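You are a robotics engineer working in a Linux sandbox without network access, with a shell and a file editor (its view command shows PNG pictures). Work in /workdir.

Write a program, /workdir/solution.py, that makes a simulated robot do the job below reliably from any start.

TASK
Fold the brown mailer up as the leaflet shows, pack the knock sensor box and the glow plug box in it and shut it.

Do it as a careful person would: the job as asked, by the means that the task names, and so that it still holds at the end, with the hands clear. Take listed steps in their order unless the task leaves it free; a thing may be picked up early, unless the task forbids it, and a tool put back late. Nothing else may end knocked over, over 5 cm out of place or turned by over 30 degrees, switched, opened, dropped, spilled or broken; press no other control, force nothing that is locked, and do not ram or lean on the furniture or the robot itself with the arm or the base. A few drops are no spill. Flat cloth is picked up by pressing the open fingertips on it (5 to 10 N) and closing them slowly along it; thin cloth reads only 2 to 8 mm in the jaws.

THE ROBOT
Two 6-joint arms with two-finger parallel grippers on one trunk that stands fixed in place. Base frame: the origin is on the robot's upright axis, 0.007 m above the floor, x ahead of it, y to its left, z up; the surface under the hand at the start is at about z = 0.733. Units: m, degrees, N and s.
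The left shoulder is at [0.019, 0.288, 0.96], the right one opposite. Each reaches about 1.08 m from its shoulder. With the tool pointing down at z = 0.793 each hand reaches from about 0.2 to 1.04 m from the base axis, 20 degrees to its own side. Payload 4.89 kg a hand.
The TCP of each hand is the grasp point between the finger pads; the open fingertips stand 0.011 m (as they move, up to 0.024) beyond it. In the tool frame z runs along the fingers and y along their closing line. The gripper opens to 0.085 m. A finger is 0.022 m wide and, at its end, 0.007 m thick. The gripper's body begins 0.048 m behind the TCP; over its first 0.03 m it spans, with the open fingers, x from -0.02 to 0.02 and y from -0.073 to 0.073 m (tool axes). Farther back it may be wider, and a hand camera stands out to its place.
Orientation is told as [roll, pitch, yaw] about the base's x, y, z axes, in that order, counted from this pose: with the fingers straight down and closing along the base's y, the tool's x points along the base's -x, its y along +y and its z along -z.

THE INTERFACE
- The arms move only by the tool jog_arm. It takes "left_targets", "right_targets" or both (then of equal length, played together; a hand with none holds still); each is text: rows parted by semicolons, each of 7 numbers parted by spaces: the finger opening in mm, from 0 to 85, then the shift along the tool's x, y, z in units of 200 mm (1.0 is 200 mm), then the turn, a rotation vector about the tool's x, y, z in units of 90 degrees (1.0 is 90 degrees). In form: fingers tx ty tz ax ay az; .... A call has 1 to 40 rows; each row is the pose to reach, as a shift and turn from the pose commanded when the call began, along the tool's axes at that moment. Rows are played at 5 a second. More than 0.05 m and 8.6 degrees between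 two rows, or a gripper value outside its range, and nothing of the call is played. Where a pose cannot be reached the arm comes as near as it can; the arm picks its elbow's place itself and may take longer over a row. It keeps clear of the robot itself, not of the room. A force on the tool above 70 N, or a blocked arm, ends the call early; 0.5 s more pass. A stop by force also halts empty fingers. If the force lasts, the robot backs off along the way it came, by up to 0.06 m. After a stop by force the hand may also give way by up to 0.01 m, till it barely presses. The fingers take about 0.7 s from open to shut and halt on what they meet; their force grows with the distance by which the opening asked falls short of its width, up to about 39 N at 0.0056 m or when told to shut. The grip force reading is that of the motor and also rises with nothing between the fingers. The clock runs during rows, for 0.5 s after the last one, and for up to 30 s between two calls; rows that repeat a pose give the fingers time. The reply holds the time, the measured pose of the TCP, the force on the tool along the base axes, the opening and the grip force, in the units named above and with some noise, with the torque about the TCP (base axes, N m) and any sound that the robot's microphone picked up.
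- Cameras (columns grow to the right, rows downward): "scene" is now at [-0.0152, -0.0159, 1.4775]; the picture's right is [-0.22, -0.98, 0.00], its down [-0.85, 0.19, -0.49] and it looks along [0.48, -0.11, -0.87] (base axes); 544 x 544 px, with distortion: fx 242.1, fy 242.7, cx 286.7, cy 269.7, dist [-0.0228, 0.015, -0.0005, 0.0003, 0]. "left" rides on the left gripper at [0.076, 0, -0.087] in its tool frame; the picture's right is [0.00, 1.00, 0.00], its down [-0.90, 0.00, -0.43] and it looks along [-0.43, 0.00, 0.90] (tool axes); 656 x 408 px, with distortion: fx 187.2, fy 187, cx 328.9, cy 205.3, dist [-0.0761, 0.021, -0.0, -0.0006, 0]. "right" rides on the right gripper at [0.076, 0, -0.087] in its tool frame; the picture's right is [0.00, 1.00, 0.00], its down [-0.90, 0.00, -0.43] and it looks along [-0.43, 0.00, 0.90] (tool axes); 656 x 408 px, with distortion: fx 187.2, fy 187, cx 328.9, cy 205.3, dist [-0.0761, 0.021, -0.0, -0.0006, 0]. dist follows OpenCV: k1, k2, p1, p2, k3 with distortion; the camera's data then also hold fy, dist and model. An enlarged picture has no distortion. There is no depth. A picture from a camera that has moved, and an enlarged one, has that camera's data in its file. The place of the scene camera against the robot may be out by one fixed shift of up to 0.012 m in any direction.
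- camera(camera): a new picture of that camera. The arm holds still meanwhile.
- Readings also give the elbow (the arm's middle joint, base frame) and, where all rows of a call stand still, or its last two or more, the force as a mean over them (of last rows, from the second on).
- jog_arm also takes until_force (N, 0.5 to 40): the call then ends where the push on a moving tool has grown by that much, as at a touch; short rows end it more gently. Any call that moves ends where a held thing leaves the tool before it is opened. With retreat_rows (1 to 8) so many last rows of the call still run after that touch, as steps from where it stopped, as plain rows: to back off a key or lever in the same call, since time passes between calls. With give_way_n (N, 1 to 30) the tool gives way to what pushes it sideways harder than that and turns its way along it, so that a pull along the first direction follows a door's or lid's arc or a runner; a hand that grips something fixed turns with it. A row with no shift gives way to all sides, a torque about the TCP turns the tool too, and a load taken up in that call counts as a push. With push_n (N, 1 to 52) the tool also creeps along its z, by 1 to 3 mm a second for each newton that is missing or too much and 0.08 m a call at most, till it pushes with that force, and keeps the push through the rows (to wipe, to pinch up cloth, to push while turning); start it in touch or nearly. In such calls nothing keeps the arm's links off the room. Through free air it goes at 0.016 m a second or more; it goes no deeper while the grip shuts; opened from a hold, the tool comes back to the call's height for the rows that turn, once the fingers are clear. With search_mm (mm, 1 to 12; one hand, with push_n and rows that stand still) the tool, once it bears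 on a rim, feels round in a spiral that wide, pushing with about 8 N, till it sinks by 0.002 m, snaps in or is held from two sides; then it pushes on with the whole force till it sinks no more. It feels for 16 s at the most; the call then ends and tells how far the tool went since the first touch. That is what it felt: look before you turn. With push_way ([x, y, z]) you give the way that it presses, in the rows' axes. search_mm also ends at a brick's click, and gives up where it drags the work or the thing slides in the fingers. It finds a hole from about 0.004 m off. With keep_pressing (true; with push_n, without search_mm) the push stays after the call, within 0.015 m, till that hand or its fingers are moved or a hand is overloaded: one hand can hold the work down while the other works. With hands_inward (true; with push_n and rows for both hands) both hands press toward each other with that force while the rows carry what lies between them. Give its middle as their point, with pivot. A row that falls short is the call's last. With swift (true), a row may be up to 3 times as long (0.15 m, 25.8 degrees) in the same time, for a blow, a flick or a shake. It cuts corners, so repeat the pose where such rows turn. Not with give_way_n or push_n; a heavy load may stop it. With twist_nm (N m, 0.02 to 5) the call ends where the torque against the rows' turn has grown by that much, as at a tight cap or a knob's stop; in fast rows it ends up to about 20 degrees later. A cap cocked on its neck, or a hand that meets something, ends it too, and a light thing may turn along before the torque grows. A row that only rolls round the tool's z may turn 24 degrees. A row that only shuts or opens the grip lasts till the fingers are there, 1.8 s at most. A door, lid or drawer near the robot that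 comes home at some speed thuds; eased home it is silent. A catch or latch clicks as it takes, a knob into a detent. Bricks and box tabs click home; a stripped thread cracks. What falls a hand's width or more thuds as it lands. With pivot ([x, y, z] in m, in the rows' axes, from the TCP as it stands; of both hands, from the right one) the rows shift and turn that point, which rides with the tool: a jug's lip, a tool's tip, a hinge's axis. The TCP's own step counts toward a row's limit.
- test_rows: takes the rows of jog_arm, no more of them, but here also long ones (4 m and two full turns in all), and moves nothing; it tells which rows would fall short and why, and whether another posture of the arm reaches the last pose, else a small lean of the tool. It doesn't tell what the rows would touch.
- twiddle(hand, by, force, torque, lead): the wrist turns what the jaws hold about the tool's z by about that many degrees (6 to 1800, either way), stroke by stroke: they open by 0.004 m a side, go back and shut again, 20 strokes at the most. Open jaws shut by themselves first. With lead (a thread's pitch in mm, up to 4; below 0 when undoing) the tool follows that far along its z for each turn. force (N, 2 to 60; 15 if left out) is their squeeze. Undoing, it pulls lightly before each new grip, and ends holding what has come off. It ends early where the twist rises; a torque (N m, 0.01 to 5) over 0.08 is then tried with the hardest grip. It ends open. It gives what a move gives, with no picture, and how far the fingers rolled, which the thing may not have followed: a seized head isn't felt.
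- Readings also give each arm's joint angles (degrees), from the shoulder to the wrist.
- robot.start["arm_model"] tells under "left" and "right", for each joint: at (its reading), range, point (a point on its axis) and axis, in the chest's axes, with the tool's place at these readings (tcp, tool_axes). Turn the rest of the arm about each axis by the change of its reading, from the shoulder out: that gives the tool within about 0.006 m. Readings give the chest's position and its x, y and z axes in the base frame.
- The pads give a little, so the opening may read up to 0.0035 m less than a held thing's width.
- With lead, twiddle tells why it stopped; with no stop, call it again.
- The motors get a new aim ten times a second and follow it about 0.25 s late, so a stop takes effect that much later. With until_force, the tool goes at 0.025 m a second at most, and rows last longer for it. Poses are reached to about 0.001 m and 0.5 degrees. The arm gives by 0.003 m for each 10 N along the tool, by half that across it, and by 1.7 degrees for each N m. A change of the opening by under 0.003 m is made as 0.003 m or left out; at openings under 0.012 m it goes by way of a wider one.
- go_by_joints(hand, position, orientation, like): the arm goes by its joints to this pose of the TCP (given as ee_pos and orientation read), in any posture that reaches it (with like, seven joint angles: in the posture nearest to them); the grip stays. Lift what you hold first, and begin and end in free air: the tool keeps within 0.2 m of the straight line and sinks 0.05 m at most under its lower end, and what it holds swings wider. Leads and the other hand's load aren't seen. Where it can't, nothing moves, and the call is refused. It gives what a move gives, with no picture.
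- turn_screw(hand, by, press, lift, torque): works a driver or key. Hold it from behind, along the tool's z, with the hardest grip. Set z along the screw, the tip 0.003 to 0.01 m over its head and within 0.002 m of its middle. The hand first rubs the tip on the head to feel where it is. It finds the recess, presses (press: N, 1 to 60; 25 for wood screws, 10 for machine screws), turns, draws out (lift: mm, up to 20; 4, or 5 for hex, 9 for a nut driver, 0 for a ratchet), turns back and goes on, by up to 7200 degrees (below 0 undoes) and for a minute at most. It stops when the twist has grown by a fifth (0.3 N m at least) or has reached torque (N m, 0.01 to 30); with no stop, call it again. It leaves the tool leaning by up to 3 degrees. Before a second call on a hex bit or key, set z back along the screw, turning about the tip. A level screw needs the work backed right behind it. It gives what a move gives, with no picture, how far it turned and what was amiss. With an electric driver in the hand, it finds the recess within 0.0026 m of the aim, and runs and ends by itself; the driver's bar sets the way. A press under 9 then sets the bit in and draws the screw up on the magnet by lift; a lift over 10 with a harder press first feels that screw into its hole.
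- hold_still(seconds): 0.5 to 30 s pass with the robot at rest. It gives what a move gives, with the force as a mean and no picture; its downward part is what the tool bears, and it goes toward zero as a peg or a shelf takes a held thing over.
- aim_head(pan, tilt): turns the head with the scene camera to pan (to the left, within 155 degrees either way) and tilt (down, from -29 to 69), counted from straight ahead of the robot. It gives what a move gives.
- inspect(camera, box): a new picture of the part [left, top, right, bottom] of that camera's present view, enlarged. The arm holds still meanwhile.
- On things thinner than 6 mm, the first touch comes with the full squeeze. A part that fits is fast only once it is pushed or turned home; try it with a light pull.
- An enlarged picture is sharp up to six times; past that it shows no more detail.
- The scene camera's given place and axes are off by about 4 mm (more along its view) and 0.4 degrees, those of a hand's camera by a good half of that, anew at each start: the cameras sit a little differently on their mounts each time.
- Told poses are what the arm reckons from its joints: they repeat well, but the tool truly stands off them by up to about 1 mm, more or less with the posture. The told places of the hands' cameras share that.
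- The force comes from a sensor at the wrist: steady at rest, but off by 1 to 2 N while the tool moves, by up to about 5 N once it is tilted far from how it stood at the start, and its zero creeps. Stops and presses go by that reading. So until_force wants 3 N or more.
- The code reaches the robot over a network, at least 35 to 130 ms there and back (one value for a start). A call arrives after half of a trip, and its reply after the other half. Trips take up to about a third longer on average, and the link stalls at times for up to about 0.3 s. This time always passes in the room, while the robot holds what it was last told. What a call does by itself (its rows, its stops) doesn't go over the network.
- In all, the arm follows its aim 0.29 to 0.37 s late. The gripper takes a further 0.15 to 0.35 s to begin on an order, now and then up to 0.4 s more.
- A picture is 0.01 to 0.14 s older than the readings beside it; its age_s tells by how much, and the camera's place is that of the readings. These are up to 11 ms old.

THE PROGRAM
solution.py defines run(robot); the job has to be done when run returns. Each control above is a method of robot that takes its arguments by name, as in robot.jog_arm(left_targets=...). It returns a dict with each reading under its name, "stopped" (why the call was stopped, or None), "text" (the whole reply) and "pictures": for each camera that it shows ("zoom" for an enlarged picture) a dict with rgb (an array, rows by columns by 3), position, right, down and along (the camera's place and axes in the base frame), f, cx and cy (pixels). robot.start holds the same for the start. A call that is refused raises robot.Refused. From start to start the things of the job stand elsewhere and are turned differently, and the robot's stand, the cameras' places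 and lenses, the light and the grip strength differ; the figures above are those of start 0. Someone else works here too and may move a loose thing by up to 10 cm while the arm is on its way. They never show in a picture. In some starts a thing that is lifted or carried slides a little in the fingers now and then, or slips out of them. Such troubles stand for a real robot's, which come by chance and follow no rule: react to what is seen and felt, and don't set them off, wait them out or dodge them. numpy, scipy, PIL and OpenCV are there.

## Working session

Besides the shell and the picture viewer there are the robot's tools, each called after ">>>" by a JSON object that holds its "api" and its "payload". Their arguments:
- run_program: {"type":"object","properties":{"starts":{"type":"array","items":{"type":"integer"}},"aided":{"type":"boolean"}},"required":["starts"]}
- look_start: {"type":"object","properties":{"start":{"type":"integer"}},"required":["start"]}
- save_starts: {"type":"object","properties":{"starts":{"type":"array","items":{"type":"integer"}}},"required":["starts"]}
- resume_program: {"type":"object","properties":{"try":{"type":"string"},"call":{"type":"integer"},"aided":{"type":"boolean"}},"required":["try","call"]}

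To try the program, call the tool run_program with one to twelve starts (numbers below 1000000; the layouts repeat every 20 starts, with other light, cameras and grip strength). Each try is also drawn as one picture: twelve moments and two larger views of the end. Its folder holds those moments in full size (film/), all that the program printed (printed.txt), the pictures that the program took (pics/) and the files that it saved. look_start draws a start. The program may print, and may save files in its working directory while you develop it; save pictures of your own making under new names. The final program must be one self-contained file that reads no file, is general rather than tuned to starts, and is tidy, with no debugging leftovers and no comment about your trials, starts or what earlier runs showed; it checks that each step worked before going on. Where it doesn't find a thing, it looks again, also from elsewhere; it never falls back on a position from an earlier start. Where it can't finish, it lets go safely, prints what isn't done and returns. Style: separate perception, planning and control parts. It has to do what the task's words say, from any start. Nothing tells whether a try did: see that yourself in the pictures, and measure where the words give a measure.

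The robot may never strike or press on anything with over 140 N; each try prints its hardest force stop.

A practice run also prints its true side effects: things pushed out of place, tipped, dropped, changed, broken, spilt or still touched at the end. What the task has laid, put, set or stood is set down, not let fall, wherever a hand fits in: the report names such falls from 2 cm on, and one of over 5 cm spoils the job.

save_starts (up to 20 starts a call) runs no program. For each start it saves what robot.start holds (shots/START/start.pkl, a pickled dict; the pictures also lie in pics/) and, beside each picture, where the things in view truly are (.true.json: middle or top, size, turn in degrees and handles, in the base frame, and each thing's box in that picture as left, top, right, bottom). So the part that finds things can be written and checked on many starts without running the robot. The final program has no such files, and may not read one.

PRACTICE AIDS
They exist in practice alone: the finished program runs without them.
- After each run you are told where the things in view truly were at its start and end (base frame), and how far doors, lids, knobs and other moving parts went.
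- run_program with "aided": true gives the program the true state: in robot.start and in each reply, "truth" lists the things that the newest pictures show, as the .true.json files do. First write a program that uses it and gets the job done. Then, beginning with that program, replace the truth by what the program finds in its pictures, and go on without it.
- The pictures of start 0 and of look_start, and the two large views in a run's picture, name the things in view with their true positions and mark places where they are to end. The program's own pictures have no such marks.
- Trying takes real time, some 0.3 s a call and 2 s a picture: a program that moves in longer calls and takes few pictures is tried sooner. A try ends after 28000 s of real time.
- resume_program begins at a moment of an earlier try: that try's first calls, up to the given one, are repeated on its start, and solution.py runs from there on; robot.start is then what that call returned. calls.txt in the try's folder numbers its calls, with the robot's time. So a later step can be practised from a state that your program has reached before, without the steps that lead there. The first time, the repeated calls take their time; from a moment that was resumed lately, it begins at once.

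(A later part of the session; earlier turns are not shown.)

```bash
cd /workdir && cat src/e_job.py
```

```text
# =============================================================================================
# Control: the steps of the job
# =============================================================================================

BENCH_LEVEL = 735     # a first guess; the true level is found by touch
SET_TIME = 6          # seconds for which a crease is held over-bent, so that it springs back less
TRIES = 5

# folds: the angles at which a step leaves its panels, once they have sprung back.
Step = namedtuple("Step", "what action folds", defaults=[{}])


class Job:
    """Carries the steps out and checks each one."""

    def __init__(self, robot):
        self.arms = Arms(robot)
        self.eyes = Eyes(self.arms)
        self.mailer = self.bench = None
        self.holds, self.unpacked = {}, list(CARTONS)

    def steps(self):
        def both(name, angle):
            return {f"{hand} {name}": angle for hand in HANDS}

        yield Step("find the blank", self.survey)
        yield Step("find the bench's height", self.feel_bench)
        yield Step("lay the blank square", self.lay_square)
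        yield Step("lift the front wall", self.lift_front, {"front wall": 44})
        yield Step("fold the front wall up", self.fold_front, {"front wall": 95, **both("front ear", -44)})
        yield Step("lift the tuck", self.lift_tuck, {"tuck": 44})
        yield Step("lift the back wall", self.lift_back, {"back wall": 48, "tuck": 41, "lid": 0})
        yield Step("fold the back wall up", self.fold_back, {"back wall": 93, "lid": -40, "tuck": 35, **both("back ear", -44)})
        yield Step("make room for the sides", self.lay_square)
        for hand in ("right", "left"):
            for end, name in ((-1, f"{hand} front ear"), (1, f"{hand} back ear")):
                yield Step(f"fold the {name} in", partial(self.fold_ear, hand, end), {name: 86})
        for hand in HANDS:
            outer, rim, inner = (f"{hand} {name}" for name in ("outer wall", "rim", "inner wall"))
            yield Step(f"lift the {inner}", partial(self.lift_inner, hand), {inner: 34})
            yield Step(f"lift the {outer}", partial(self.lift_outer, hand), {outer: 47, inner: 27})
            yield Step(f"roll the {inner} over", partial(self.roll_side, hand), {outer: 90, rim: 92, inner: 88})
        for carton in CARTONS:
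            yield Step(f"pack the {carton.name}", partial(self.pack, carton))
        for hand in ("right", "left"):
            yield Step(f"fold the {hand} wing in", partial(self.fold_wing, hand), {f"{hand} wing": 100})
        yield Step("fold the tuck", self.fold_tuck, {"lid": -15, "tuck": 58})
        yield Step("shut the lid", self.shut_lid)

    def carry_out(self, step):
        for attempt in range(TRIES):
            try:
                if attempt and step.folds and not self.holds:
                    self.lay_square()
                step.action()
                self.stand_by()
                before = {name: self.mailer.folds.get(name, 0) for name in step.folds}
                self.look(self.mailer.folded(step.folds), before)
                finished = True
            except Trouble as trouble:
                print(f"Trying to {step.what}: {trouble}.")
                self.let_go()
                if self.mailer:
                    self.look(self.mailer, step.folds)
                finished = bool(step.folds)
            if finished and all(abs(self.mailer.folds[name] - angle) < 22 for name, angle in step.folds.items()):
                return
        raise Trouble(f"{TRIES} tries to {step.what} failed")

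    # ---- What the steps share ----

    def look(self, expected=None, other_folds=None):
        arguments = expected or self.mailer, other_folds or {}
        try:
            self.mailer = self.eyes.follow(*arguments)
        except Trouble:
            self.let_go()
            self.park()
            self.mailer = self.eyes.follow(*arguments)

    def check_unmoved(self, frame):
        self.look()
        if self.mailer.frame.apart(frame) > 10:
            raise Trouble("the mailer has moved")

    def go(self, hand, *path, limit=None, **options):
        """Moves one hand; with a limit, it must not end up pushing harder than that."""
        touched = self.arms.move({hand: path}, **options)
        if limit and np.linalg.norm(self.arms.push(hand)) > limit:
            raise Trouble(f"the {hand} hand is caught")
        return touched

    def park(self):
        self.arms.move({hand: [pose] for hand, pose in PARKED.items()})

    def stand_by(self):
        """Takes the hands that hold nothing up and aside."""
        paths = {}
        for hand in set(HANDS) - set(self.holds):
            here, there = self.arms.aim[hand], standby(self.mailer.frame, hand)
            if np.linalg.norm(here.tcp - there.tcp) > 25:
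                paths[hand] = [here.raised(max(0, there.tcp[2] - here.tcp[2] - 60)), there]
        if paths:
            self.arms.move(paths)

    def let_go(self):
        """Frees both hands, wherever they are."""
        self.holds = {}
        if not self.mailer:
            return
        for hand in sorted(HANDS, key=lambda hand: -self.arms.pose(hand).tcp[2]):
            here = self.arms.pose(hand)
            here = here.opened(min(85, here.gap + 25) if here.gap > 1 else 0)
            if np.linalg.norm(here.tcp - standby(self.mailer.frame, hand).tcp) > 25:
                try:
                    self.go(hand, *[here] * 5, here.drawn_back(70), step=20)
                except Trouble as trouble:
                    print(f"Letting go: {trouble}.")
        self.stand_by()

    def hold(self, worker, kind):
        """Has the other hand press the mailer down; returns the poses for the worker."""
        side = Side(self.mailer, worker)
        if self.holds.get(side.holder) != kind:
            for hand in HANDS:
                if hand == side.holder or kind != "on the rim":
                    self.release(hand)
            pose = side.at(*HOLDS[kind])
            self.go(side.holder, pose.raised(135 - side.place_of(pose)[2]))
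            if not self.holds:
                self.check_unmoved(side.mailer.frame)
            self.arms.press({side.holder: pose})
            self.holds[side.holder] = kind
            self.check_unmoved(side.mailer.frame)
        return Side(self.mailer, worker)

    def release(self, hand):
        kind = self.holds.pop(hand, None)
        if kind:
            here = self.arms.pose(hand).opened(70 if kind == "by the tuck" else 0)
            self.go(hand, *[here] * (5 if here.gap else 1), here.raised(3), here.drawn_back(120), step=25)
            self.go(hand, standby(self.mailer.frame, hand))
        if kind == "by the tuck":
            self.look(self.mailer.folded({"lid": -20, "tuck": 25}), {"lid": 0, "tuck": 0})

    def pinch(self, hand, *path, step=10):
        self.go(hand, *path, step=step, wait=4)
        self.check_pinch(hand)

    def check_pinch(self, hand):
        if not 1 < self.arms.pose(hand).gap < 7:
            raise Trouble(f"the {hand} hand has no card between its fingers")

    # ---- Finding the blank and laying it square ----

    def correct(self, shift):
        self.eyes.offset = self.eyes.offset + shift
        self.mailer = self.mailer._replace(frame=self.mailer.frame.shifted(shift))

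    def survey(self):
        """Finds the blank, and corrects the head's camera by two opposite views from a hand."""
        self.park()
        self.mailer = seen = self.eyes.find_blank(BENCH_LEVEL)
        middle = seen.frame.to_base(MIDDLE)
        hand = nearer_hand(middle)
        above = Pose(vec(min(middle[0], 720), middle[1], middle[2] + 280), tool(180), 85)
        middles = []
        for camera in (90, 270):
            self.go(hand, above, above._replace(axes=tool(camera)), wait=2)
            mailer, share = fit_mailer(self.eyes.from_hand(hand), seen, free_height=True)
            if share < 0.7:
                raise Trouble("the blank is not where it was")
            middles.append(mailer.frame.to_base(MIDDLE))
        self.stand_by()
        self.look()
        if self.mailer.frame.apart(seen.frame) > 2:
            raise Trouble("the blank has moved")
        self.correct(np.mean(middles, axis=0) - middle)

    def feel_bench(self):
        spot = self.mailer.frame.to_base((0, 20, CARD))
        hand, touch = nearer_hand(spot), fingertip_on(spot)
        self.go(hand, touch.raised(60))
        self.arms.press({hand: touch})
        self.correct((self.arms.pose(hand).tcp[2] - touch.tcp[2] + 0.3) * EZ)

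    def find_carton(self, carton):
        frame = self.eyes.find_carton(carton, self.mailer.frame.to_base(MIDDLE))
        for shift in (vec(0, 0, 0), vec(-130, 0, 120)):
            if not frame:
                self.arms.move({hand: [pose.shifted(shift)] for hand, pose in PARKED.items()})
                frame = self.eyes.find_carton(carton, self.mailer.frame.to_base(MIDDLE))
        if not frame:
            raise Trouble(f"the {carton.name} is not to be seen")
        return frame

    def lay_square(self):
        """Slides the mailer to a good site with two fingertips, after setting aside any box in the way."""
        for _ in range(12):
            if not self.bench:
                self.park()
            cartons = {carton: self.find_carton(carton) for carton in self.unpacked}
            if not self.bench:
                self.bench = Bench(self.eyes.overview(self.mailer.frame.origin[2]), self.mailer, cartons)
            site = choose_site(self.mailer, self.bench)
            if self.set_aside(cartons, site or self.mailer.frame):
                self.look()
            if not site or not self.slide(site):
                break
        if abs(wrap(self.mailer.frame.yaw + 90)) > 20:
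            raise Trouble("the mailer does not lie square")

    def set_aside(self, cartons, site):
        """Moves the boxes that are in the way; tells whether there were any."""
        clearance, moved = work_clearance(self.mailer, site, self.bench), False
        for carton, frame in cartons.items():
            if self.bench.grid.read(clearance, frame.to_base(footprint(carton))).min() <= 0:
                side = Side(Mailer(site, {}), "right" if site.to_local(frame.origin)[0] > 0 else "left")
                taken = [cartons[each].origin for each in cartons if each != carton]
                spot = free_spot(carton, frame, side.worker, self.bench, clearance, taken)
                if spot:
                    self.carry(side, carton, frame, side.round_carton(carton, spot, 0))
                    self.stand_by()
                    cartons[carton], moved = spot, True
        return moved

    def slide(self, site):
        """One stroke toward the site; False if there is no room for the fingers."""
        start = self.mailer.frame
        frames = [frame for frame in slide_frames(start, site, 1.1) if abs(frame.yaw - start.yaw) <= 60]
        paths = plan_slide(self.mailer, frames, self.bench)
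        if not paths:
            return False
        self.arms.move({hand: [path[0].raised(110)] for hand, path in paths.items()})
        self.check_unmoved(start)
        self.arms.press({hand: path[0] for hand, path in paths.items()})
        self.check_unmoved(start)
        self.arms.move(paths, step=5, until_force=25)
        reached = np.argmin(sum(np.linalg.norm([pose.tcp for pose in path] - self.arms.pose(hand).tcp, axis=1)
                                for hand, path in paths.items()))
        self.mailer = self.mailer._replace(frame=frames[round(reached / 1.1)])
        self.arms.move({hand: [self.arms.pose(hand).opened(0).raised(20)] for hand in HANDS}, step=10)
        self.stand_by()
        self.look()
        return True

    # ---- The boxes ----

    def pick(self, side, carton, frame):
        """Grips a box across its width; returns the pose of the grip."""
        for _ in range(TRIES):
            self.go(side.worker, side.round_carton(carton, frame, carton.width + 25).raised(110), wait=2)
            expected, level = frame, frame.origin[2]
            frame = (locate_carton(self.eyes.from_hand(side.worker), carton, level)
                     or locate_carton(self.eyes.zoom(expected.origin[None], 100), carton, level))
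            if not frame or frame.apart(expected, 0) < 8:
                break
        if not frame:
            raise Trouble(f"the {carton.name} is not where it was")
        grip = side.round_carton(carton, frame, carton.width + 25)
        self.go(side.worker, grip.raised(20))
        if self.go(side.worker, grip, step=5, until_force=8):
            raise Trouble(f"a finger came down on the {carton.name}")
        for width in (carton.width, carton.height):
            self.go(side.worker, grip.opened(width - 3), wait=5)
            if abs(self.arms.pose(side.worker).gap - width) < 2:
                return grip.opened(width - 3)
        raise Trouble(f"the {carton.name} is not between the fingers")

    def carry(self, side, carton, frame, goal):
        hand = side.worker
        self.stand_by()
        grip = self.pick(side, carton, frame)
        route = side.carry_route(grip, goal.opened(grip.gap))
        for index, pose in enumerate(route):
            try:
                self.go(hand, pose, step=25, limit=12)
            except Trouble:
                self.go(hand, *route[:index][::-1], route[0], step=25)
                self.set_down(hand, grip)
                raise
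            if self.arms.pose(hand).gap < grip.gap + 1:
                raise Trouble(f"the {carton.name} slipped out")
        self.set_down(hand, goal.opened(grip.gap))

    def set_down(self, hand, pose):
        self.go(hand, pose, step=4, until_force=5)
        free = self.arms.aim[hand].opened(pose.gap + 8)
        self.go(hand, *[free] * 5, free.raised(110), step=20)

    def is_packed(self, carton, view):
        floor = self.mailer.frame.origin[2] + CARD
        places = [self.mailer.frame.to_local(place) for _, place in ink_patches(view, carton, floor)]
        return any(abs(x) < 75 and abs(y) < 55 for x, y, _ in places)

    def pack(self, carton):
        self.unpacked = [each for each in self.unpacked if each != carton]
        for hand in HANDS:
            self.release(hand)
        self.look()
        frame = self.eyes.find_carton(carton, self.mailer.frame.origin)
        if not frame or abs(self.mailer.frame.to_local(frame.origin)).max() < HALF_X:
            self.go("right", Side(self.mailer, "right").in_berth(carton, 85).raised(150), wait=1)
            if self.is_packed(carton, self.eyes.from_hand("right")):
                return
            self.stand_by()
            frame = self.find_carton(carton)
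        side = Side(self.mailer, "right" if self.mailer.frame.to_local(frame.origin)[0] > 0 else "left")
        self.carry(side, carton, frame, side.in_berth(carton, 0))
        if not self.is_packed(carton, self.eyes.from_hand(side.worker)):
            raise Trouble(f"the {carton.name} is not to be seen in the mailer")

    # ---- The front and back walls ----

    def lift_edge(self, side, edge):
        hand, end = side.worker, edge.crease + edge.length * edge.outward

        def finger(tip, push=(0, 0, 0)):
            return side.at(tip, edge.axes, 0, edge.finger_edge, push)

        beside = finger(end + 9 * edge.outward, -6 * EZ)
        self.go(hand, beside.raised(75), beside.raised(8), wait=1, limit=12)
        unloaded = self.arms.push(hand)[2]
        self.go(hand, beside, step=4, wait=2, limit=25)
        if self.arms.push(hand)[2] < unloaded - 2:
            end[2] = side.place_of(self.arms.pose(hand), edge.finger_edge)[2] + 0.7
        self.go(hand, *[finger(end + 9 * edge.outward)] * 2, finger(end, -10 * edge.outward), step=4, wait=2)
        felt = side.place_of(self.arms.pose(hand), edge.finger_edge)
        arc = side.edge_arc(edge, end + ((felt - end) @ edge.outward - edge.length) * edge.outward)
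        self.go(hand, *arc, arc[-1], arc[-1], side.moved(arc[-1], 30 * edge.outward + 14 * EZ))

    def lift_front(self):
        self.lift_edge(self.hold("right", "for the front"), FRONT_EDGE)

    def fold_front(self):
        side = self.hold("right", "for the front")
        on_wall = side.on_front_wall
        before = side.moved(on_wall(0, 68), 20 * EZ)
        self.go(side.worker, before.raised(70), before, limit=15)
        self.go(side.worker, on_wall(60, 30), on_wall(80, 45), *map(on_wall, range(90, 141, 10)),
                on_wall(150, push=(0, 4, -11)), on_wall(166, push=(0, 3, -18)), step=12)
        self.arms.rest(SET_TIME)
        self.go(side.worker, *map(on_wall, range(150, 69, -20)), on_wall(70).raised(40), step=20)

    def hold_for_back(self):
        worker = "left" if beyond_reach("right", self.mailer.frame.to_base((0, 330, 0))) else "right"
        return self.hold(worker, "for the back")

    def lift_tuck(self):
        self.lift_edge(self.hold_for_back(), TUCK_EDGE)

    def lift_back(self):
        side = self.hold_for_back()
        hand, wall = side.worker, self.mailer.folds.get("back wall", 0)
        path = side.gather_edge(TUCK_EDGE, WALL + LID, wall, ACROSS)
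        self.go(hand, path[0].raised(70), path[0], wait=1, limit=12)
        self.pinch(hand, *path[1:], side.round_tuck(wall, 90, 24), side.round_tuck(wall, 90))
        self.go(hand, *[side.round_tuck(angle, 90 + 0.4 * angle) for angle in np.linspace(wall, 100, 11)], step=20)
        self.check_pinch(hand)
        self.arms.rest(3)
        free = side.round_tuck(55, 95, 50)
        self.go(hand, *[side.round_tuck(angle, angle + 40) for angle in (85, 70, 55)], free, free, free,
                free.opened(85).drawn_back(60))

    def fold_back(self):
        """Over-bends the back wall by the wings of the lid, which meanwhile bends the other way."""
        side = self.hold_for_back()
        path = side.gather_wing()
        self.go(side.worker, path[0], wait=1)
        self.go(side.worker, *path[1:], step=20, wait=1)
        self.pinch(side.worker, path[-1].opened(0), step=20)

        def grip_height(wall):
            return side.place_of(self.arms.pose(side.worker))[2] - CARD / 2 - WALL * sin(wall)

        def wing(hand, wall, lid, push=0, gap=0):
            return Side(self.mailer, hand).round_wing(height, wall, lid, push, gap)

        def bend(hands, *shapes, **options):
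            self.arms.move({hand: [wing(hand, *shape) for shape in shapes] for hand in hands}, **options)

        height = grip_height(90)
        bend([side.worker], (92, -8, 8), (95, -16, 10), (100, -28, 12), (110, -38, 12), (120, -42, 12), step=8, turn=3, wait=2)
        self.check_pinch(side.worker)
        self.release(side.holder)
        astride = wing(side.holder, 120, -42, 0, 50)
        self.go(side.holder, astride.drawn_back(50), wait=1)
        self.pinch(side.holder, astride, wing(side.holder, 120, -42), step=20)
        bend(HANDS, (130, -48, 8), (140, -55, 9), (150, -63, 12), (160, -72, 18), step=8)
        for _ in range(3):
            # The wings may creep up between the fingers under this load.
            bend(HANDS, (166, -76, 22), step=8)
            self.arms.rest(SET_TIME / 3)
            height = grip_height(163)
        bend(HANDS, (150, -66, 3), (130, -52, 3), (112, -37, 2), step=20)
        self.arms.move({hand: [wing(hand, 112, -37, 0, gap) for gap in (15, 40, 70, 85, 85)]
                        + [Side(self.mailer, hand).at((107, 75, 170), ACROSS, 85)] for hand in HANDS}, step=15)

    # ---- The ears and the side walls ----

    def fold_ear(self, hand, end):
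        side = self.hold(hand, "between the walls")
        on_ear = partial(side.on_ear, end)
        behind = side.moved(on_ear(-56), 3 * end * EY)
        self.go(hand, side.moved(behind, (40, 0, 110)), side.moved(behind, (40, 0, 20)), behind, limit=14)
        for last in (0, 50, 100, 150):
            self.go(hand, *map(on_ear, range(last - 50, last + 1, 10)), step=10, wait=1, limit=16)
        self.arms.rest(SET_TIME - 1)
        self.go(hand, *map(on_ear, range(135, 59, -15)), side.moved(on_ear(60), (50, 0, 80)))

    def lift_inner(self, hand):
        self.lift_edge(self.hold(hand, "between the walls"), SIDE_EDGE)

    def lift_outer(self, hand):
        side = self.hold(hand, "between the walls")
        grip, wall = side.round_inner_wall, self.mailer.folds.get(f"{hand} outer wall", 0)
        path = side.gather_edge(SIDE_EDGE, WALL + RIM / 2, wall, ALONG)
        self.go(hand, path[0].raised(70), path[0], wait=1, limit=12)
        self.pinch(hand, *path[1:], grip(wall, 24), grip(wall))
        self.go(hand, *map(grip, np.linspace(wall, 90, 12)))
        self.check_pinch(hand)
        self.arms.rest(3)
        free = grip(45, 50)
        self.go(hand, grip(75), grip(60), grip(45), free, free, free, free.raised(50))

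    def roll_side(self, hand):
        """Sweeps the inner wall over the ears, then presses the rim down till the tabs click into the base."""
        side = self.hold(hand, "between the walls")
        astride, seating = side.astride_side, side.seating_side
        if self.mailer.folds[f"{hand} inner wall"] < 50:
            self.go(hand, astride(190, 140), astride(190, 85), limit=12)
            self.go(hand, astride(140, 95), astride(100, 105), astride(70, 105), astride(52, 92), astride(42, 72),
                    astride(40, 52, 54), step=10, wait=1, limit=20)
        else:
            self.go(hand, astride(52, 140, 85), astride(52, 40, 85), limit=12)
            self.go(hand, astride(18, 34, 73), step=10, wait=1, limit=20)
        self.mailer = self.mailer.folded({f"{hand} outer wall": 51, f"{hand} rim": 30, f"{hand} inner wall": 75})
        self.go(hand, astride(44, 36, 46), astride(60, 29, 30), astride(69, 28, 21), step=3, wait=1)
        self.go(hand, astride(69, 30, 21, 35), turn=6, wait=1)
        self.go(hand, seating(17, 0), seating(17, 38), step=3, wait=8)
        for gap in (8.5, 7.5, 9, 6.5, 8):
            self.go(hand, seating(17, 0), wait=3)
            self.go(hand, seating(gap, 0), wait=8)
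            self.go(hand, seating(gap, 48), step=3, wait=5)
            if "click" in self.arms.heard:
                break
        self.go(hand, seating(14, 0), wait=2)
        self.go(hand, seating(14, 40), step=5, wait=3)
        self.go(hand, seating(14, -10), *[astride(55, 22, 60, 35)] * 4, astride(55, 110, 60, 35))

    # ---- The lid ----

    def hold_tuck(self, worker):
        """Has the other hand hold the lid upright by its tuck; returns the poses for the worker."""
        holder = other(worker)
        if self.holds.get(holder) != "by the tuck":
            self.hold(holder, "on the rim")
            side = Side(self.mailer, worker)
            lid = min(99 - self.mailer.folds["tuck"], 85)
            path = side.gather_tuck(lid)
            self.go(holder, self.arms.aim[holder].raised(70), path[0].raised(100), path[0], limit=12)
            self.pinch(holder, *path, step=15)
            self.go(holder, *[side.holding_tuck(slope, 90) for slope in np.linspace(lid, 90, 5)], wait=1)
            self.go(holder, self.arms.pose(holder)._replace(gap=0, push=-15 * EZ), wait=2)
            self.check_pinch(holder)
            self.holds[holder] = "by the tuck"
            self.mailer = self.mailer.folded({"lid": 0, "tuck": 0})
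            self.release(worker)
        return Side(self.mailer, worker)

    def fold_wing(self, hand):
        side = self.hold_tuck(hand)
        on_wing = side.on_wing
        self.go(hand, side.moved(on_wing(-20), (60, 0, 0)), on_wing(-20), limit=12)
        for last in (30, 80, 130):
            self.go(hand, *map(on_wing, range(last - 40, last + 1, 10)), step=10, wait=1, limit=20)
        self.go(hand, *map(on_wing, range(140, 171, 10)), on_wing(172, 4 * EY))
        self.arms.rest(SET_TIME)
        self.go(hand, *map(on_wing, range(150, 74, -15)), side.moved(on_wing(75), (70, 0, 30)))

    def fold_tuck(self):
        self.hold_tuck("left")
        self.hold("right", "on the rim")
        tuck = Side(self.mailer, "left").holding_tuck
        self.go("right", tuck(90, 90), tuck(80, 105), tuck(65, 115), tuck(50, 125), tuck(35, 140), step=12, turn=6)
        self.check_pinch("right")
        self.arms.rest(3)
        self.go("right", tuck(50, 140), tuck(65, 140), tuck(80, 145), tuck(90, 148), step=12, turn=6, wait=2)
        free = tuck(80, 140, 70)
        self.go("right", tuck(80, 140), free, free, free, free.drawn_back(70))
        del self.holds["right"]

    def shut_lid(self):
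        hand = nearer_hand(self.mailer.frame.origin)
        self.release(hand)
        side = self.hold(hand, "on the rim")
        self.go(hand, side.at((200, 60, 260), ACROSS), side.at((0, 140, 260), ACROSS), side.at((0, 140, 145), ACROSS), limit=12)
        self.go(hand, *[side.on_lid(opening, 27) for opening in range(90, 19, -10)], step=12, limit=25)
        self.arms.rest(3)
        self.go(hand, *[side.on_lid(opening, 27) for opening in range(30, 61, 10)], side.on_lid(60, 27).raised(45), step=15)
        self.mailer = self.mailer.folded({"lid": 42})
        above = side.astride_tuck(50, 45)
        self.go(hand, above.raised(55), above.raised(55), above.raised(15), step=15, wait=1)
        self.go(hand, side.astride_tuck(50, 50), side.astride_tuck(44, 58), step=5, wait=1, limit=12)
        self.go(hand, *[side.astride_tuck(42, tuck) for tuck in (60, 70, 80, 90, 100, 108)], step=4, wait=3)
        self.go(hand, *[side.astride_tuck(opening, 108) for opening in (36, 30, 25)], step=4, wait=2, limit=25)
        self.go(hand, side.on_lid(25, 42, -15, 70), side.on_lid(22, 35, 0, 70), step=4, wait=1)
        self.go(hand, *[side.on_lid(opening, 30, 0, 70) for opening in (15, 8, 3)], step=4, wait=1, limit=25)
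        home = side.on_lid(0, 30, 0, 70)
        self.go(hand, home._replace(push=-8 * EZ), step=2, wait=2)
        self.arms.rest(SET_TIME)
        self.go(hand, home.raised(5), home.raised(100), step=15)
        self.mailer = self.mailer.folded({"lid": 90, "tuck": 90, "left wing": 90, "right wing": 90})
        self.release(side.holder)
        self.go(hand, side.at((190, 0, 130), leaning(30, 0)), wait=2)
        view = self.eyes.from_hand(hand)
        seen, _ = fit_mailer(view, scan_folds(view, self.mailer, {"lid": 42, "tuck": 58}), {"lid": 15, "tuck": 15})
        self.mailer = self.mailer.folded(seen.folds)
        if seen.folds["lid"] < 79:
            raise Trouble("the lid stands open")


def run(robot):
    job = Job(robot)
    steps = list(job.steps())
    try:
        while steps:
            job.carry_out(steps[0])
            del steps[0]
        print("The mailer is folded, packed and shut.")
    except Trouble as trouble:
        print(f"Stopped: {trouble}. Not done: {'; '.join(step.what for step in steps)}.")
    try:
        job.let_go()
        job.park()
    except Trouble as trouble:
        print(f"The hands are not parked: {trouble}.")
```

```bash
cd /workdir && cat src/c_planning.py src/d_arms.py
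```

```text
# =============================================================================================
# Planning: where things go, and the hands' poses for each fold
# =============================================================================================

ARM_FEET = {"left": vec(60, 420), "right": vec(60, -420)}
REACH = 900                                 # of a downward tool on the bench, from the arm's foot
NEAREST_SITE = 452                          # nearer, an arm that leans over the mailer's front meets the trunk
PARKED = {hand: Pose(vec(430, 0.95 * foot[1], 1080), tool(180), 0) for hand, foot in ARM_FEET.items()}
ALONG, ACROSS = tool(-90), tool(0)          # fingers closing along the mailer's X, and along its Y
FINGER_END = np.vstack([prism(rectangle(-11, 11, -6.5, 6.5), 0, 0), prism(rectangle(-6.5, 6.5, -13, 13), -6, -6)])

# The bench that the card and the fingers need, in the mailer's frame.
TRAY_ROOM = [rectangle(-252, 252, -72, 72), rectangle(-175, 175, -150, 140)]
BLANK_ROOM = TRAY_ROOM + [rectangle(-146, 146, 120, 240), rectangle(-87, 87, 240, 320)]

# How the other hand presses the mailer to the bench: arguments of Side.at.
HOLDS = {
    "for the front": ((-20, 45, 3), tool(150, 30, 150), 0, (11, 0), (0, -7, -42)),
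    "for the back": ((-35, -14, 3.5), tool(-90, 30, 192), 0, (0, 6.5), (0, 7, -45)),
    "between the walls": ((-46, 0, 3), tool(180, 15, 180), 0, (11, 0), (7, 0, -45)),
    "on the rim": ((-83, -40, 67), rot(EY, -10) @ tool(180, 28, -90), 0, (-11, -6.5), (0, 0, -25)),
}

# Where a fingertip may press to slide the mailer, on the right half of the flat blank.
SLIDE_SPOTS = (("inner wall", 189, 0), ("outer wall", 125, 0), ("rim", 154, -15), ("front ear", 110, -85),
               ("front wall", 45, -88), ("wing", 102, 185), ("lid", 45, 175), ("tuck", 35, 257))

# Panels that are lifted off the bench by pressing a fingertip against their cut edge.
Edge = namedtuple("Edge", "crease outward length axes finger_edge end push")
FRONT_EDGE = Edge(vec(30, -HALF_Y, 1.3), -EY, WALL, tool(-90, 1, -90), (-11, 0), 90, 18)
TUCK_EDGE = Edge(vec(0, HALF_Y + WALL + LID, 1.3), EY, TUCK, tool(-90, 1, 90), (11, 0), 90, 17)
SIDE_EDGE = Edge(vec(HALF_X + WALL + RIM / 2, 0, 1.3), EX, INNER + RIM / 2, tool(0, 1, 0), (-11, 0), 80, 14)

# The fingertips' Y and Z and the hand's lean toward the lid as each box is set into the mailer.
BERTHS = {KNOCK_SENSOR_BOX: (15, 20, -12), GLOW_PLUG_BOX: (-23, 26, 5)}


def other(hand):
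    return HANDS[1 - HANDS.index(hand)]


def nearer_hand(point):
    return "left" if point[1] > 0 else "right"


def beyond_reach(hand, points):
    return np.maximum(np.linalg.norm(points[..., :2] - ARM_FEET[hand], axis=-1) - REACH, 0)


def standby(frame, hand):
    """A pose beside the mailer that leaves the head's view of it free."""
    return Pose(frame.origin + (-20, 260 * np.sign(ARM_FEET[hand][1]), 215), tool(180), 0)


def fingertip_on(point, turn=0):
    axes = tool(180 + turn, 6, 180 + turn)
    return Pose(point - axes @ (11, 0, tip_length(0)), axes, 0, -12 * EZ)


def choose_site(mailer, bench):
    """Where to fold: square to the robot, on the bench, in reach and with elbow room. None if here will do."""
    def lack(raster, site, points, wanted):
        return max(0, wanted - bench.grid.read(raster, site.to_base(prism(points, 0, 0))).min())

    def cost(site):
        from_trunk = site.origin[0] - NEAREST_SITE - 0.25 * abs(site.origin[1])
        needs = (lack(bench.inside, site, PANELS["base"].outline + [(-200, 0), (200, 0)], 10)
                 + lack(bench.room, site, [(-40, 230), (40, 230), (-250, 130), (250, 130), (300, 0)], 0))
        if mailer.lid_lies_flat():
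            needs += (lack(bench.room, site, [(-40, 332), (40, 332)], 0)
                      + min(beyond_reach(hand, site.to_base((0, 316, 0))) for hand in HANDS)
                      + sum(beyond_reach(hand, site.to_base((x, 160, 0))) for hand, x in zip(HANDS, (-107, 107))))
        else:
            needs += 2 * max(0, -from_trunk)
        elbow_room = lack(bench.inside, site, [(-370, 60)], 0) + lack(bench.room, site, [(330, 100)], 80)
        return 8 * needs + elbow_room + abs(from_trunk - 30) + 6 * abs(wrap(site.yaw + 90))

    here = mailer.frame
    sites = (Frame((x, y, here.origin[2]), yaw)
             for x in range(355, 700, 5) for y in range(-160, 161, 20) for yaw in (-96, -90, -84))
    best = min(sites, key=lambda site: cost(site) + 0.1 * site.apart(here))
    return best if cost(here) > cost(best) + 45 else None


def slide_frames(start, end, overshoot=1):
    """The frames that the blank passes as it slides and turns about its middle."""
    turn, frames = wrap(end.yaw - start.yaw), []
    for share in np.linspace(0, overshoot, int(start.apart(end, 200) / 15) + 2):
        yaw = start.yaw + share * turn
        middle = (1 - share) * start.to_base(MIDDLE) + share * end.to_base(MIDDLE)
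        frames.append(Frame(middle - rot(EZ, yaw) @ MIDDLE, yaw))
    return frames


def slide_spots(mailer):
    """The places on the card that are level and borne by the bench or by a finished wall."""
    spots, places = [], mailer.places()
    for side, s in zip(HANDS, (-1, 1)):
        for name, x, y in SLIDE_SPOTS:
            name = name if name in PANELS else f"{side} {name}"
            point, facing = mailer.point(name, s * x, y), places[name][0][2, 2]
            if facing > 0.97 and point[2] < 12:
                spots.append((s * x, y, CARD))
            elif facing < -0.9 and name.endswith("rim"):
                spots.append((s * EAR_X, y, TOP + CARD / 2))
    return np.reshape(spots, (-1, 3))


def plan_slide(mailer, frames, bench):
    """Paths for two fingertips that press on the card, far apart, and lead it through these frames, or None."""
    tracks = np.array([frame.to_base(slide_spots(mailer)) for frame in frames])
    firm = (bench.grid.read(bench.inside, tracks) > 25) & (tracks[..., 0] > 290)
    left, right = (np.flatnonzero((firm & (beyond_reach(hand, tracks) == 0)).all(0)) for hand in HANDS)
    width, pair = max((((tracks[:, a, 1] - tracks[:, b, 1]).min(), (a, b)) for a in left for b in right), default=(0, 0))
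    if width < 160:
        return None
    midway = frames[len(frames) // 2].yaw
    return {hand: [fingertip_on(point, frame.yaw - midway) for point, frame in zip(tracks[:, spot], frames)]
            for hand, spot in zip(HANDS, pair)}


def work_clearance(mailer, site, bench):
    """How far each place on the bench is from the mailer's way to the site and from the work there."""
    grid = bench.grid
    way = grid.fill([corners for frame in slide_frames(mailer.frame, site)
                     for corners in mailer._replace(frame=frame).corners()])
    rooms = BLANK_ROOM if mailer.lid_lies_flat() else TRAY_ROOM
    work = grid.fill([site.to_base(prism(room, 0, 0)) for room in rooms])
    return np.minimum(grid.distance_to(way) - 8, grid.distance_to(work))


def footprint(carton):
    return np.array([(x, y, 0) for x in np.linspace(-0.5, 0.5, 5) * carton.length
                     for y in vec(-0.5, 0.5) * carton.width])


def free_spot(carton, frame, hand, bench, clearance, taken):
    """The nearest frame for a box that is clear of the work and of the taken places, or None."""
    grid = bench.grid
    places = grid.points(frame.origin[2])[::3, ::3].reshape(-1, 3)
    usable = (grid.read(bench.room, places) > 80) & (places[:, 0] > 300) & (beyond_reach(hand, places) == 0)
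    for place in taken:
        usable &= np.linalg.norm(places - place, axis=1) > 140
    places, spots = places[usable], []
    for turn in range(-90, 90, 15):
        outlines = places[:, None] + footprint(carton) @ rot(EZ, frame.yaw + turn).T
        fits = ((grid.read(clearance, outlines) > 22) & (grid.read(bench.inside, outlines) > 12)).all(1)
        spots += [(np.linalg.norm(place - frame.origin) + 0.3 * abs(turn), *place, turn) for place in places[fits]]
    return Frame(min(spots)[1:4], frame.yaw + min(spots)[4]) if spots else None


def leaning(x, y):
    """Tool axes with the camera toward the robot and the body leaning by these angles along X and Y."""
    return tool(-90, np.hypot(x, y), bearing(x, y))


class Side:
    """Poses for a working hand and a holding hand. They are written for work from the mailer's
    right side and are mirrored when the left hand works."""

    def __init__(self, mailer, worker):
        self.mailer, self.worker, self.holder = mailer, worker, other(worker)
        self.sign = 1 if worker == "right" else -1
        self.origin, self.axes = mailer.frame.origin, mailer.frame.axes * (self.sign, 1, 1)

    def at(self, tip, axes, gap=0, edge=(0, 0), push=(0, 0, 0)):
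        """The pose that puts a point of the fingers' end (edge, in tool axes) at tip."""
        tcp = vec(*tip) - axes @ vec(*edge, tip_length(gap))
        return Pose(self.origin + self.axes @ tcp, self.axes @ axes * (1, self.sign, 1), gap, self.axes @ push)

    def moved(self, pose, shift):
        return pose.shifted(self.axes @ shift)

    def place_of(self, pose, edge=(0, 0)):
        return (pose.tip((edge[0], self.sign * edge[1])) - self.origin) @ self.axes

    def against(self, point, normal, axes, push=(0, 0, 0)):
        """Shut fingers touching an upright panel at this point, from the side that the normal points to."""
        corners = FINGER_END @ axes.T
        tip = point - corners[:, 2].min() * EZ + (CARD / 2 - (corners @ normal).min()) * normal
        return self.at(tip, axes, push=push)

    def edge_arc(self, edge, crease):
        """Carries a cut edge up round its crease, pressing toward the crease for friction."""
        path = []
        for angle in np.r_[0, 0, 2, 4:30:3, 35:edge.end + 1:5]:
            radial, tangent = cos(angle) * edge.outward + sin(angle) * EZ, cos(angle) * EZ - sin(angle) * edge.outward
            push = (np.interp(angle, [0, 12, 30, 90], [0, 250, 250, 150]) / edge.length * tangent
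                    - np.interp(angle, [30, 70, 90], [edge.push, 12, 8]) * radial)
            path.append(self.at(crease + edge.length * radial, edge.axes, 0, edge.finger_edge, push))
        return path

    def gather_edge(self, edge, span, slope, axes):
        """The outer one of two open fingers leads a lifted edge up round its crease, so that it need not slide.
        The card that bears the crease has this span and slope."""
        def radial(angle):
            return cos(angle) * edge.outward + sin(angle) * EZ

        crease, path = edge.crease + span * (radial(slope) - edge.outward), []
        for angle, gap in zip(np.linspace(slope + 17, 70, 7), np.linspace(70, 40, 7)):
            overlap = np.interp(angle, [45, 70], [11, 25])
            path.append(self.at(crease + edge.length * radial(angle) + (CARD - gap / 2) * edge.outward - overlap * EZ, axes, gap))
        return path

    def on_front_wall(self, angle, height=52, push=(0, 0, 0)):
        tip = FRONT_EDGE.crease + rot(EX, -angle) @ (0, -height, -CARD / 2)
        return self.at(tip, FRONT_EDGE.axes, 0, FRONT_EDGE.finger_edge, push)

    def round_tuck(self, wall, slope, gap=0):
        """Fingers round the tuck, which stands at this slope, with the back wall and the lid in line."""
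        tip = vec(0, HALF_Y, CARD / 2) + rot(EX, wall) @ (0, WALL + LID, 0) + rot(EX, slope) @ (0, 22, 0)
        return self.at(tip, tool(0, 90 - slope, 90), gap)

    def round_wing(self, height, wall, lid, push, gap):
        """Fingers round the wing, their tips so far along the lid, with the back wall and the lid at these angles."""
        tip = vec(107, HALF_Y, CARD / 2) + rot(EX, wall) @ (0, WALL, 0) + rot(EX, wall + lid) @ (0, height, 0)
        return self.at(tip, tool(0, 90 - wall - lid, 90), gap, push=-push * EZ)

    def gather_wing(self):
        """Open fingers come down over the sloping lid's wing and bring it upright."""
        _, y, z = self.mailer.point("lid", 0, HALF_Y + WALL + 94)
        places = ((y - 11, z + 50, 85), (y - 11, z - 30, 85), (90, 110, 85), (HALF_Y, 126, 30))
        return [self.at((107, y, z), ACROSS, gap) for y, z, gap in places]

    def on_ear(self, end, angle):
        """A fingertip low on the outer face of the front (end -1) or back (end 1) ear."""
        first = (47, 40, 9) if end > 0 else (35, 35, 0)
        axes = leaning(np.interp(angle, [-40, 0, 50, 110, 150], [*first[:2], 35, 35, 25]),
                       np.interp(angle, [40, 150], [first[2], -8 * end]))
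        crease, radial = vec(EAR_X, end * HALF_Y, 6.5), vec(cos(angle), -end * sin(angle), 0)
        if angle < 0:
            return self.against(crease + EAR * radial - 5.5 * EX, end * EY, axes)
        radius = np.interp(angle, [10, 60, 150], [47, 40, 36])
        return self.against(crease + radius * radial, vec(sin(angle), end * cos(angle), 0), axes)

    def round_inner_wall(self, outer, gap=0):
        """Fingers round the upright inner wall, with the outer wall at this angle."""
        return self.at((HALF_X + 66 * cos(outer), 0, 33.5 + 66 * sin(outer)), ALONG, gap)

    def astride_side(self, x, z, gap=56, lean=0, push=0):
        """Fingers astride the side wall, the inner one at x, the hand leaning toward the robot."""
        return self.at((x + gap / 2, 15, z), tool(-90, lean, -90), gap, push=-push * EZ)

    def seating_side(self, gap, push):
        """The palm on the rim and the fingers low on both faces of the doubled side wall."""
        return self.astride_side(89.5 - max(gap, 9) / 2 - gap / 2, 15, gap, 35, push)

    def round_carton(self, carton, frame, gap):
        turn = self.sign * (frame.yaw - self.mailer.frame.yaw)
        tip = (frame.origin - self.origin) @ self.axes + (carton.height - 8) * EZ
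        return self.at(tip, tool(wrap(turn + 45, 180) - 45), gap)

    def in_berth(self, carton, gap):
        y, z, lean = BERTHS[carton]
        return self.at((0, y, z), tool(0, lean, 90), gap)

    def carry_route(self, start, end):
        """Low over the bench, along a lane beside the mailer, and over its wall if the end lies inside."""
        def beside(pose, x, z):
            place = self.place_of(pose)
            return self.moved(pose, (x - place[0], 0, z - place[2]))

        inside = self.place_of(end)[0] < HALF_X and abs(self.place_of(end)[1]) < HALF_Y
        last = [beside(end, 152, 100), beside(end, 0, 100), end.raised(25)] if inside else [end.raised(28)]
        return [start.raised(28), beside(start, 225, 42), beside(end, 225, 42), *last]

    def holding_tuck(self, lid, slope, gap=0, height=26):
        """The holder's fingers round the tuck; the lid's and the tuck's slopes are counted from behind."""
        tip = vec(-30, 58, TOP) + rot(EX, lid) @ (0, LID, 0) + rot(EX, slope) @ (0, height, 0)
        return self.at(tip, rot(EX, slope - 90) @ tool(180, 28, 180), gap)

    def gather_tuck(self, lid):
        """The holder's open fingers come down over the tuck, draw the lid up to this slope and shut."""
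        _, y, z = self.mailer.point("lid", 0, HALF_Y + WALL + LID)
        return [self.at((-30, y + 10, z + 15), tool(180, 28, 180), 85),
                self.moved(self.holding_tuck(lid, 90, 85), (0, -30, -6)),
                self.holding_tuck(lid, 95, 24), self.holding_tuck(lid, 95)]

    def on_wing(self, angle, push=(0, 0, 0)):
        axes = leaning(np.interp(angle, [0, 50], [30, 35]), np.interp(angle, [40, 165], [6, -18]))
        point = vec(WING_X, 58, 125) + np.interp(angle, [0, 60, 150], [42, 40, 38]) * vec(cos(angle), -sin(angle), 0)
        return self.against(point, vec(sin(angle), cos(angle), 0), axes, push)

    def on_lid(self, opening, behind, lean=0, gap=0):
        """The rear finger on the lid, which stands open by this angle, so far behind its front crease."""
        tip = vec(0, 58, TOP) + rot(EX, -opening) @ (0, behind - LID, CARD / 2)
        return self.at(tip, tool(0, lean, 90), gap, (0, -gap / 2) if gap else (0, 6.5))

    def astride_tuck(self, opening, tuck):
        """The rear finger on the lid and the front finger on the tuck, folded by this angle."""
        ahead, below = 42 + 38 * cos(tuck) + CARD / 2 * sin(tuck), 38 * sin(tuck) + CARD / 2 * (1 - cos(tuck))
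        return self.on_lid(opening, 42, opening - bearing(ahead, below), np.hypot(ahead, below))


# =============================================================================================
# Control: the arms
# =============================================================================================

def rows_through(start, paths, step, turn):
    """Splits the hands' paths, which are run side by side, into rows of at most this step and turn."""
    rows = []
    for index in range(max(map(len, paths.values()))):
        end = {hand: path[min(index, len(path) - 1)] for hand, path in paths.items()}
        spins = {hand: Rotation.from_matrix(start[hand].axes.T @ end[hand].axes).as_rotvec(degrees=True) for hand in end}
        count = max(max(np.linalg.norm(end[hand].tcp - start[hand].tcp) / step, np.linalg.norm(spins[hand]) / turn)
                    for hand in end)
        for share in np.linspace(0, 1, max(1, int(np.ceil(count - 1e-6))) + 1)[1:]:
            rows.append({hand: Pose(start[hand].tcp + share * (end[hand].tcp - start[hand].tcp),
                                    start[hand].axes @ rot(spins[hand], share),
                                    start[hand].gap + share * (end[hand].gap - start[hand].gap)) for hand in end})
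        start = end
    return rows


class Arms:
    """Moves the hands along paths of poses and keeps the latest readings."""

    JOINT_GIVE = np.diag([0.47, 0.43, 0, 0.28, 0.07, -0.37, 0])     # mm per N and square metre of lever
    TOOL_GIVE = 0.27                                                # mm per N

    def __init__(self, robot):
        self.robot, self.reading, self.heard = robot, robot.start, ""
        self.model = robot.start["arm_model"]
        self.aim = {hand: self.pose(hand) for hand in HANDS}

    def call(self, control, **arguments):
        try:
            reply = getattr(self.robot, control)(**arguments)
        except self.robot.Refused as refusal:
            raise Trouble(f"{control} was refused: {refusal}") from refusal
        if "left_ee_pos" in reply:
            self.reading = reply
        self.heard += " ".join(re.findall("^heard.*", reply["text"], re.MULTILINE))
        return reply

    def pose(self, hand):
        turn = Rotation.from_euler("xyz", self.reading[hand + "_orientation"], degrees=True)
        return Pose(1000 * vec(*self.reading[hand + "_ee_pos"]), turn.as_matrix() @ tool(180),
                    1000 * self.reading[hand + "_finger_gap"])

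    def push(self, hand):
        """The force that the hand exerts."""
        return -vec(*self.reading.get(hand + "_mean force", self.reading[hand + "_wrist_force"]))

    def joints(self, hand):
        return joint_axes(self.model[hand], self.reading[hand + "_joint angles"])

    def spheres(self):
        covers = []
        for hand in HANDS:
            points, axes, _ = self.joints(hand)
            covers.append(arm_spheres(1000 * (points + self.reading["chest position"]), axes, self.pose(hand)))
        return np.vstack(covers)

    def give(self, hand, push):
        """How far the aim has to lie beyond the hand for it to push like this."""
        points, axes, tcp = self.joints(hand)
        levers = np.cross(axes, tcp - points)
        return levers.T @ self.JOINT_GIVE @ levers @ push + self.TOOL_GIVE * push

    def targets(self, rows):
        def line(aim, row):
            spin = Rotation.from_matrix(aim.axes.T @ row.axes).as_rotvec(degrees=True)
            numbers = np.clip(row.gap, 0, 85), *(row.tcp - aim.tcp) @ aim.axes / 200, *spin / 90
            return " ".join(f"{number:.5f}" for number in numbers)

        return {hand + "_targets": ";".join(line(self.aim[hand], row[hand]) for row in rows) for hand in rows[0]}

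    def play(self, rows, options):
        """Plays rows till they end or the robot stops; returns its report and the rows that are left."""
        for first in range(0, len(rows), 40):
            reply = self.call("jog_arm", **self.targets(rows[first:first + 40]), **options)
            if reply["stopped"] or "out of reach" in reply["text"]:
                number = re.search(r"row (\d+)", reply["text"])
                played = min(first + (int(number.group(1)) if number else 0), len(rows) - 1)
                left = [{**self.aim, **row} for row in rows[played:]]
                self.aim = {hand: self.pose(hand).opened(left[0][hand].gap) for hand in HANDS}
                return reply["stopped"] or "a pose is out of reach", left
            self.aim.update(rows[first:first + 40][-1])
        return "", []

    def move(self, paths, step=40, turn=8, wait=0, **options):
        """Runs a path for each hand named, then waits so many rows. True if a touch or a slip cut it short."""
        aims = {hand: [pose.shifted(self.give(hand, pose.push)) for pose in path] for hand, path in paths.items()}
        pressing = {hand: [self.aim[hand]] for hand in HANDS if hand not in paths and self.push(hand)[2] < -8}
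        rows, self.heard = rows_through(self.aim, aims, step, turn), ""
        report, rows = self.play(rows + rows[-1:] * wait, options)
        for _ in range(5):
            # Card that turns between the fingers is reported as having left them.
            if "left the tool" in report and "click" not in self.heard:
                rest = {hand: [row[hand] for row in rows] for hand in HANDS}
                report, rows = self.play(rows_through(self.aim, rest, 40, 8), options)
        if "as much as was asked" in report or "left the tool" in report:
            if pressing:
                self.play(rows_through(self.aim, pressing, 40, 8), {})
            return True
        if report:
            raise Trouble(report)
        for hand in HANDS:
            off = np.linalg.norm(self.pose(hand).tcp - self.aim[hand].tcp)
            if np.linalg.norm(self.push(hand)) < 3.5 and off > (0.7 if wait or hand not in paths else 2.2):
                self.aim[hand] = self.pose(hand).opened(self.aim[hand].gap)
        return False

    def press(self, poses):
        """Sets the hands down from just above these poses and trims their push by the wrist sensors."""
        self.move({hand: [pose.raised(8)] for hand, pose in poses.items()}, step=25)
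        wanted = {hand: pose.push + self.push(hand) for hand, pose in poses.items()}
        if max(np.linalg.norm(self.push(hand)) for hand in poses) > 8:
            raise Trouble("a hand met something on its way down")
        self.move({hand: [pose.raised(0), pose] for hand, pose in poses.items()}, step=8, wait=2)
        for _ in range(5):
            lack = {hand: wanted[hand] - self.push(hand) for hand in poses}
            if max(abs(force[2]) for force in lack.values()) < 3:
                return
            self.move({hand: [self.aim[hand]._replace(push=1.1 * np.clip(force, -12, 12))]
                       for hand, force in lack.items()}, wait=2)
        raise Trouble("a hand found nothing to press on")

    def rest(self, seconds):
        self.call("hold_still", seconds=seconds)
```

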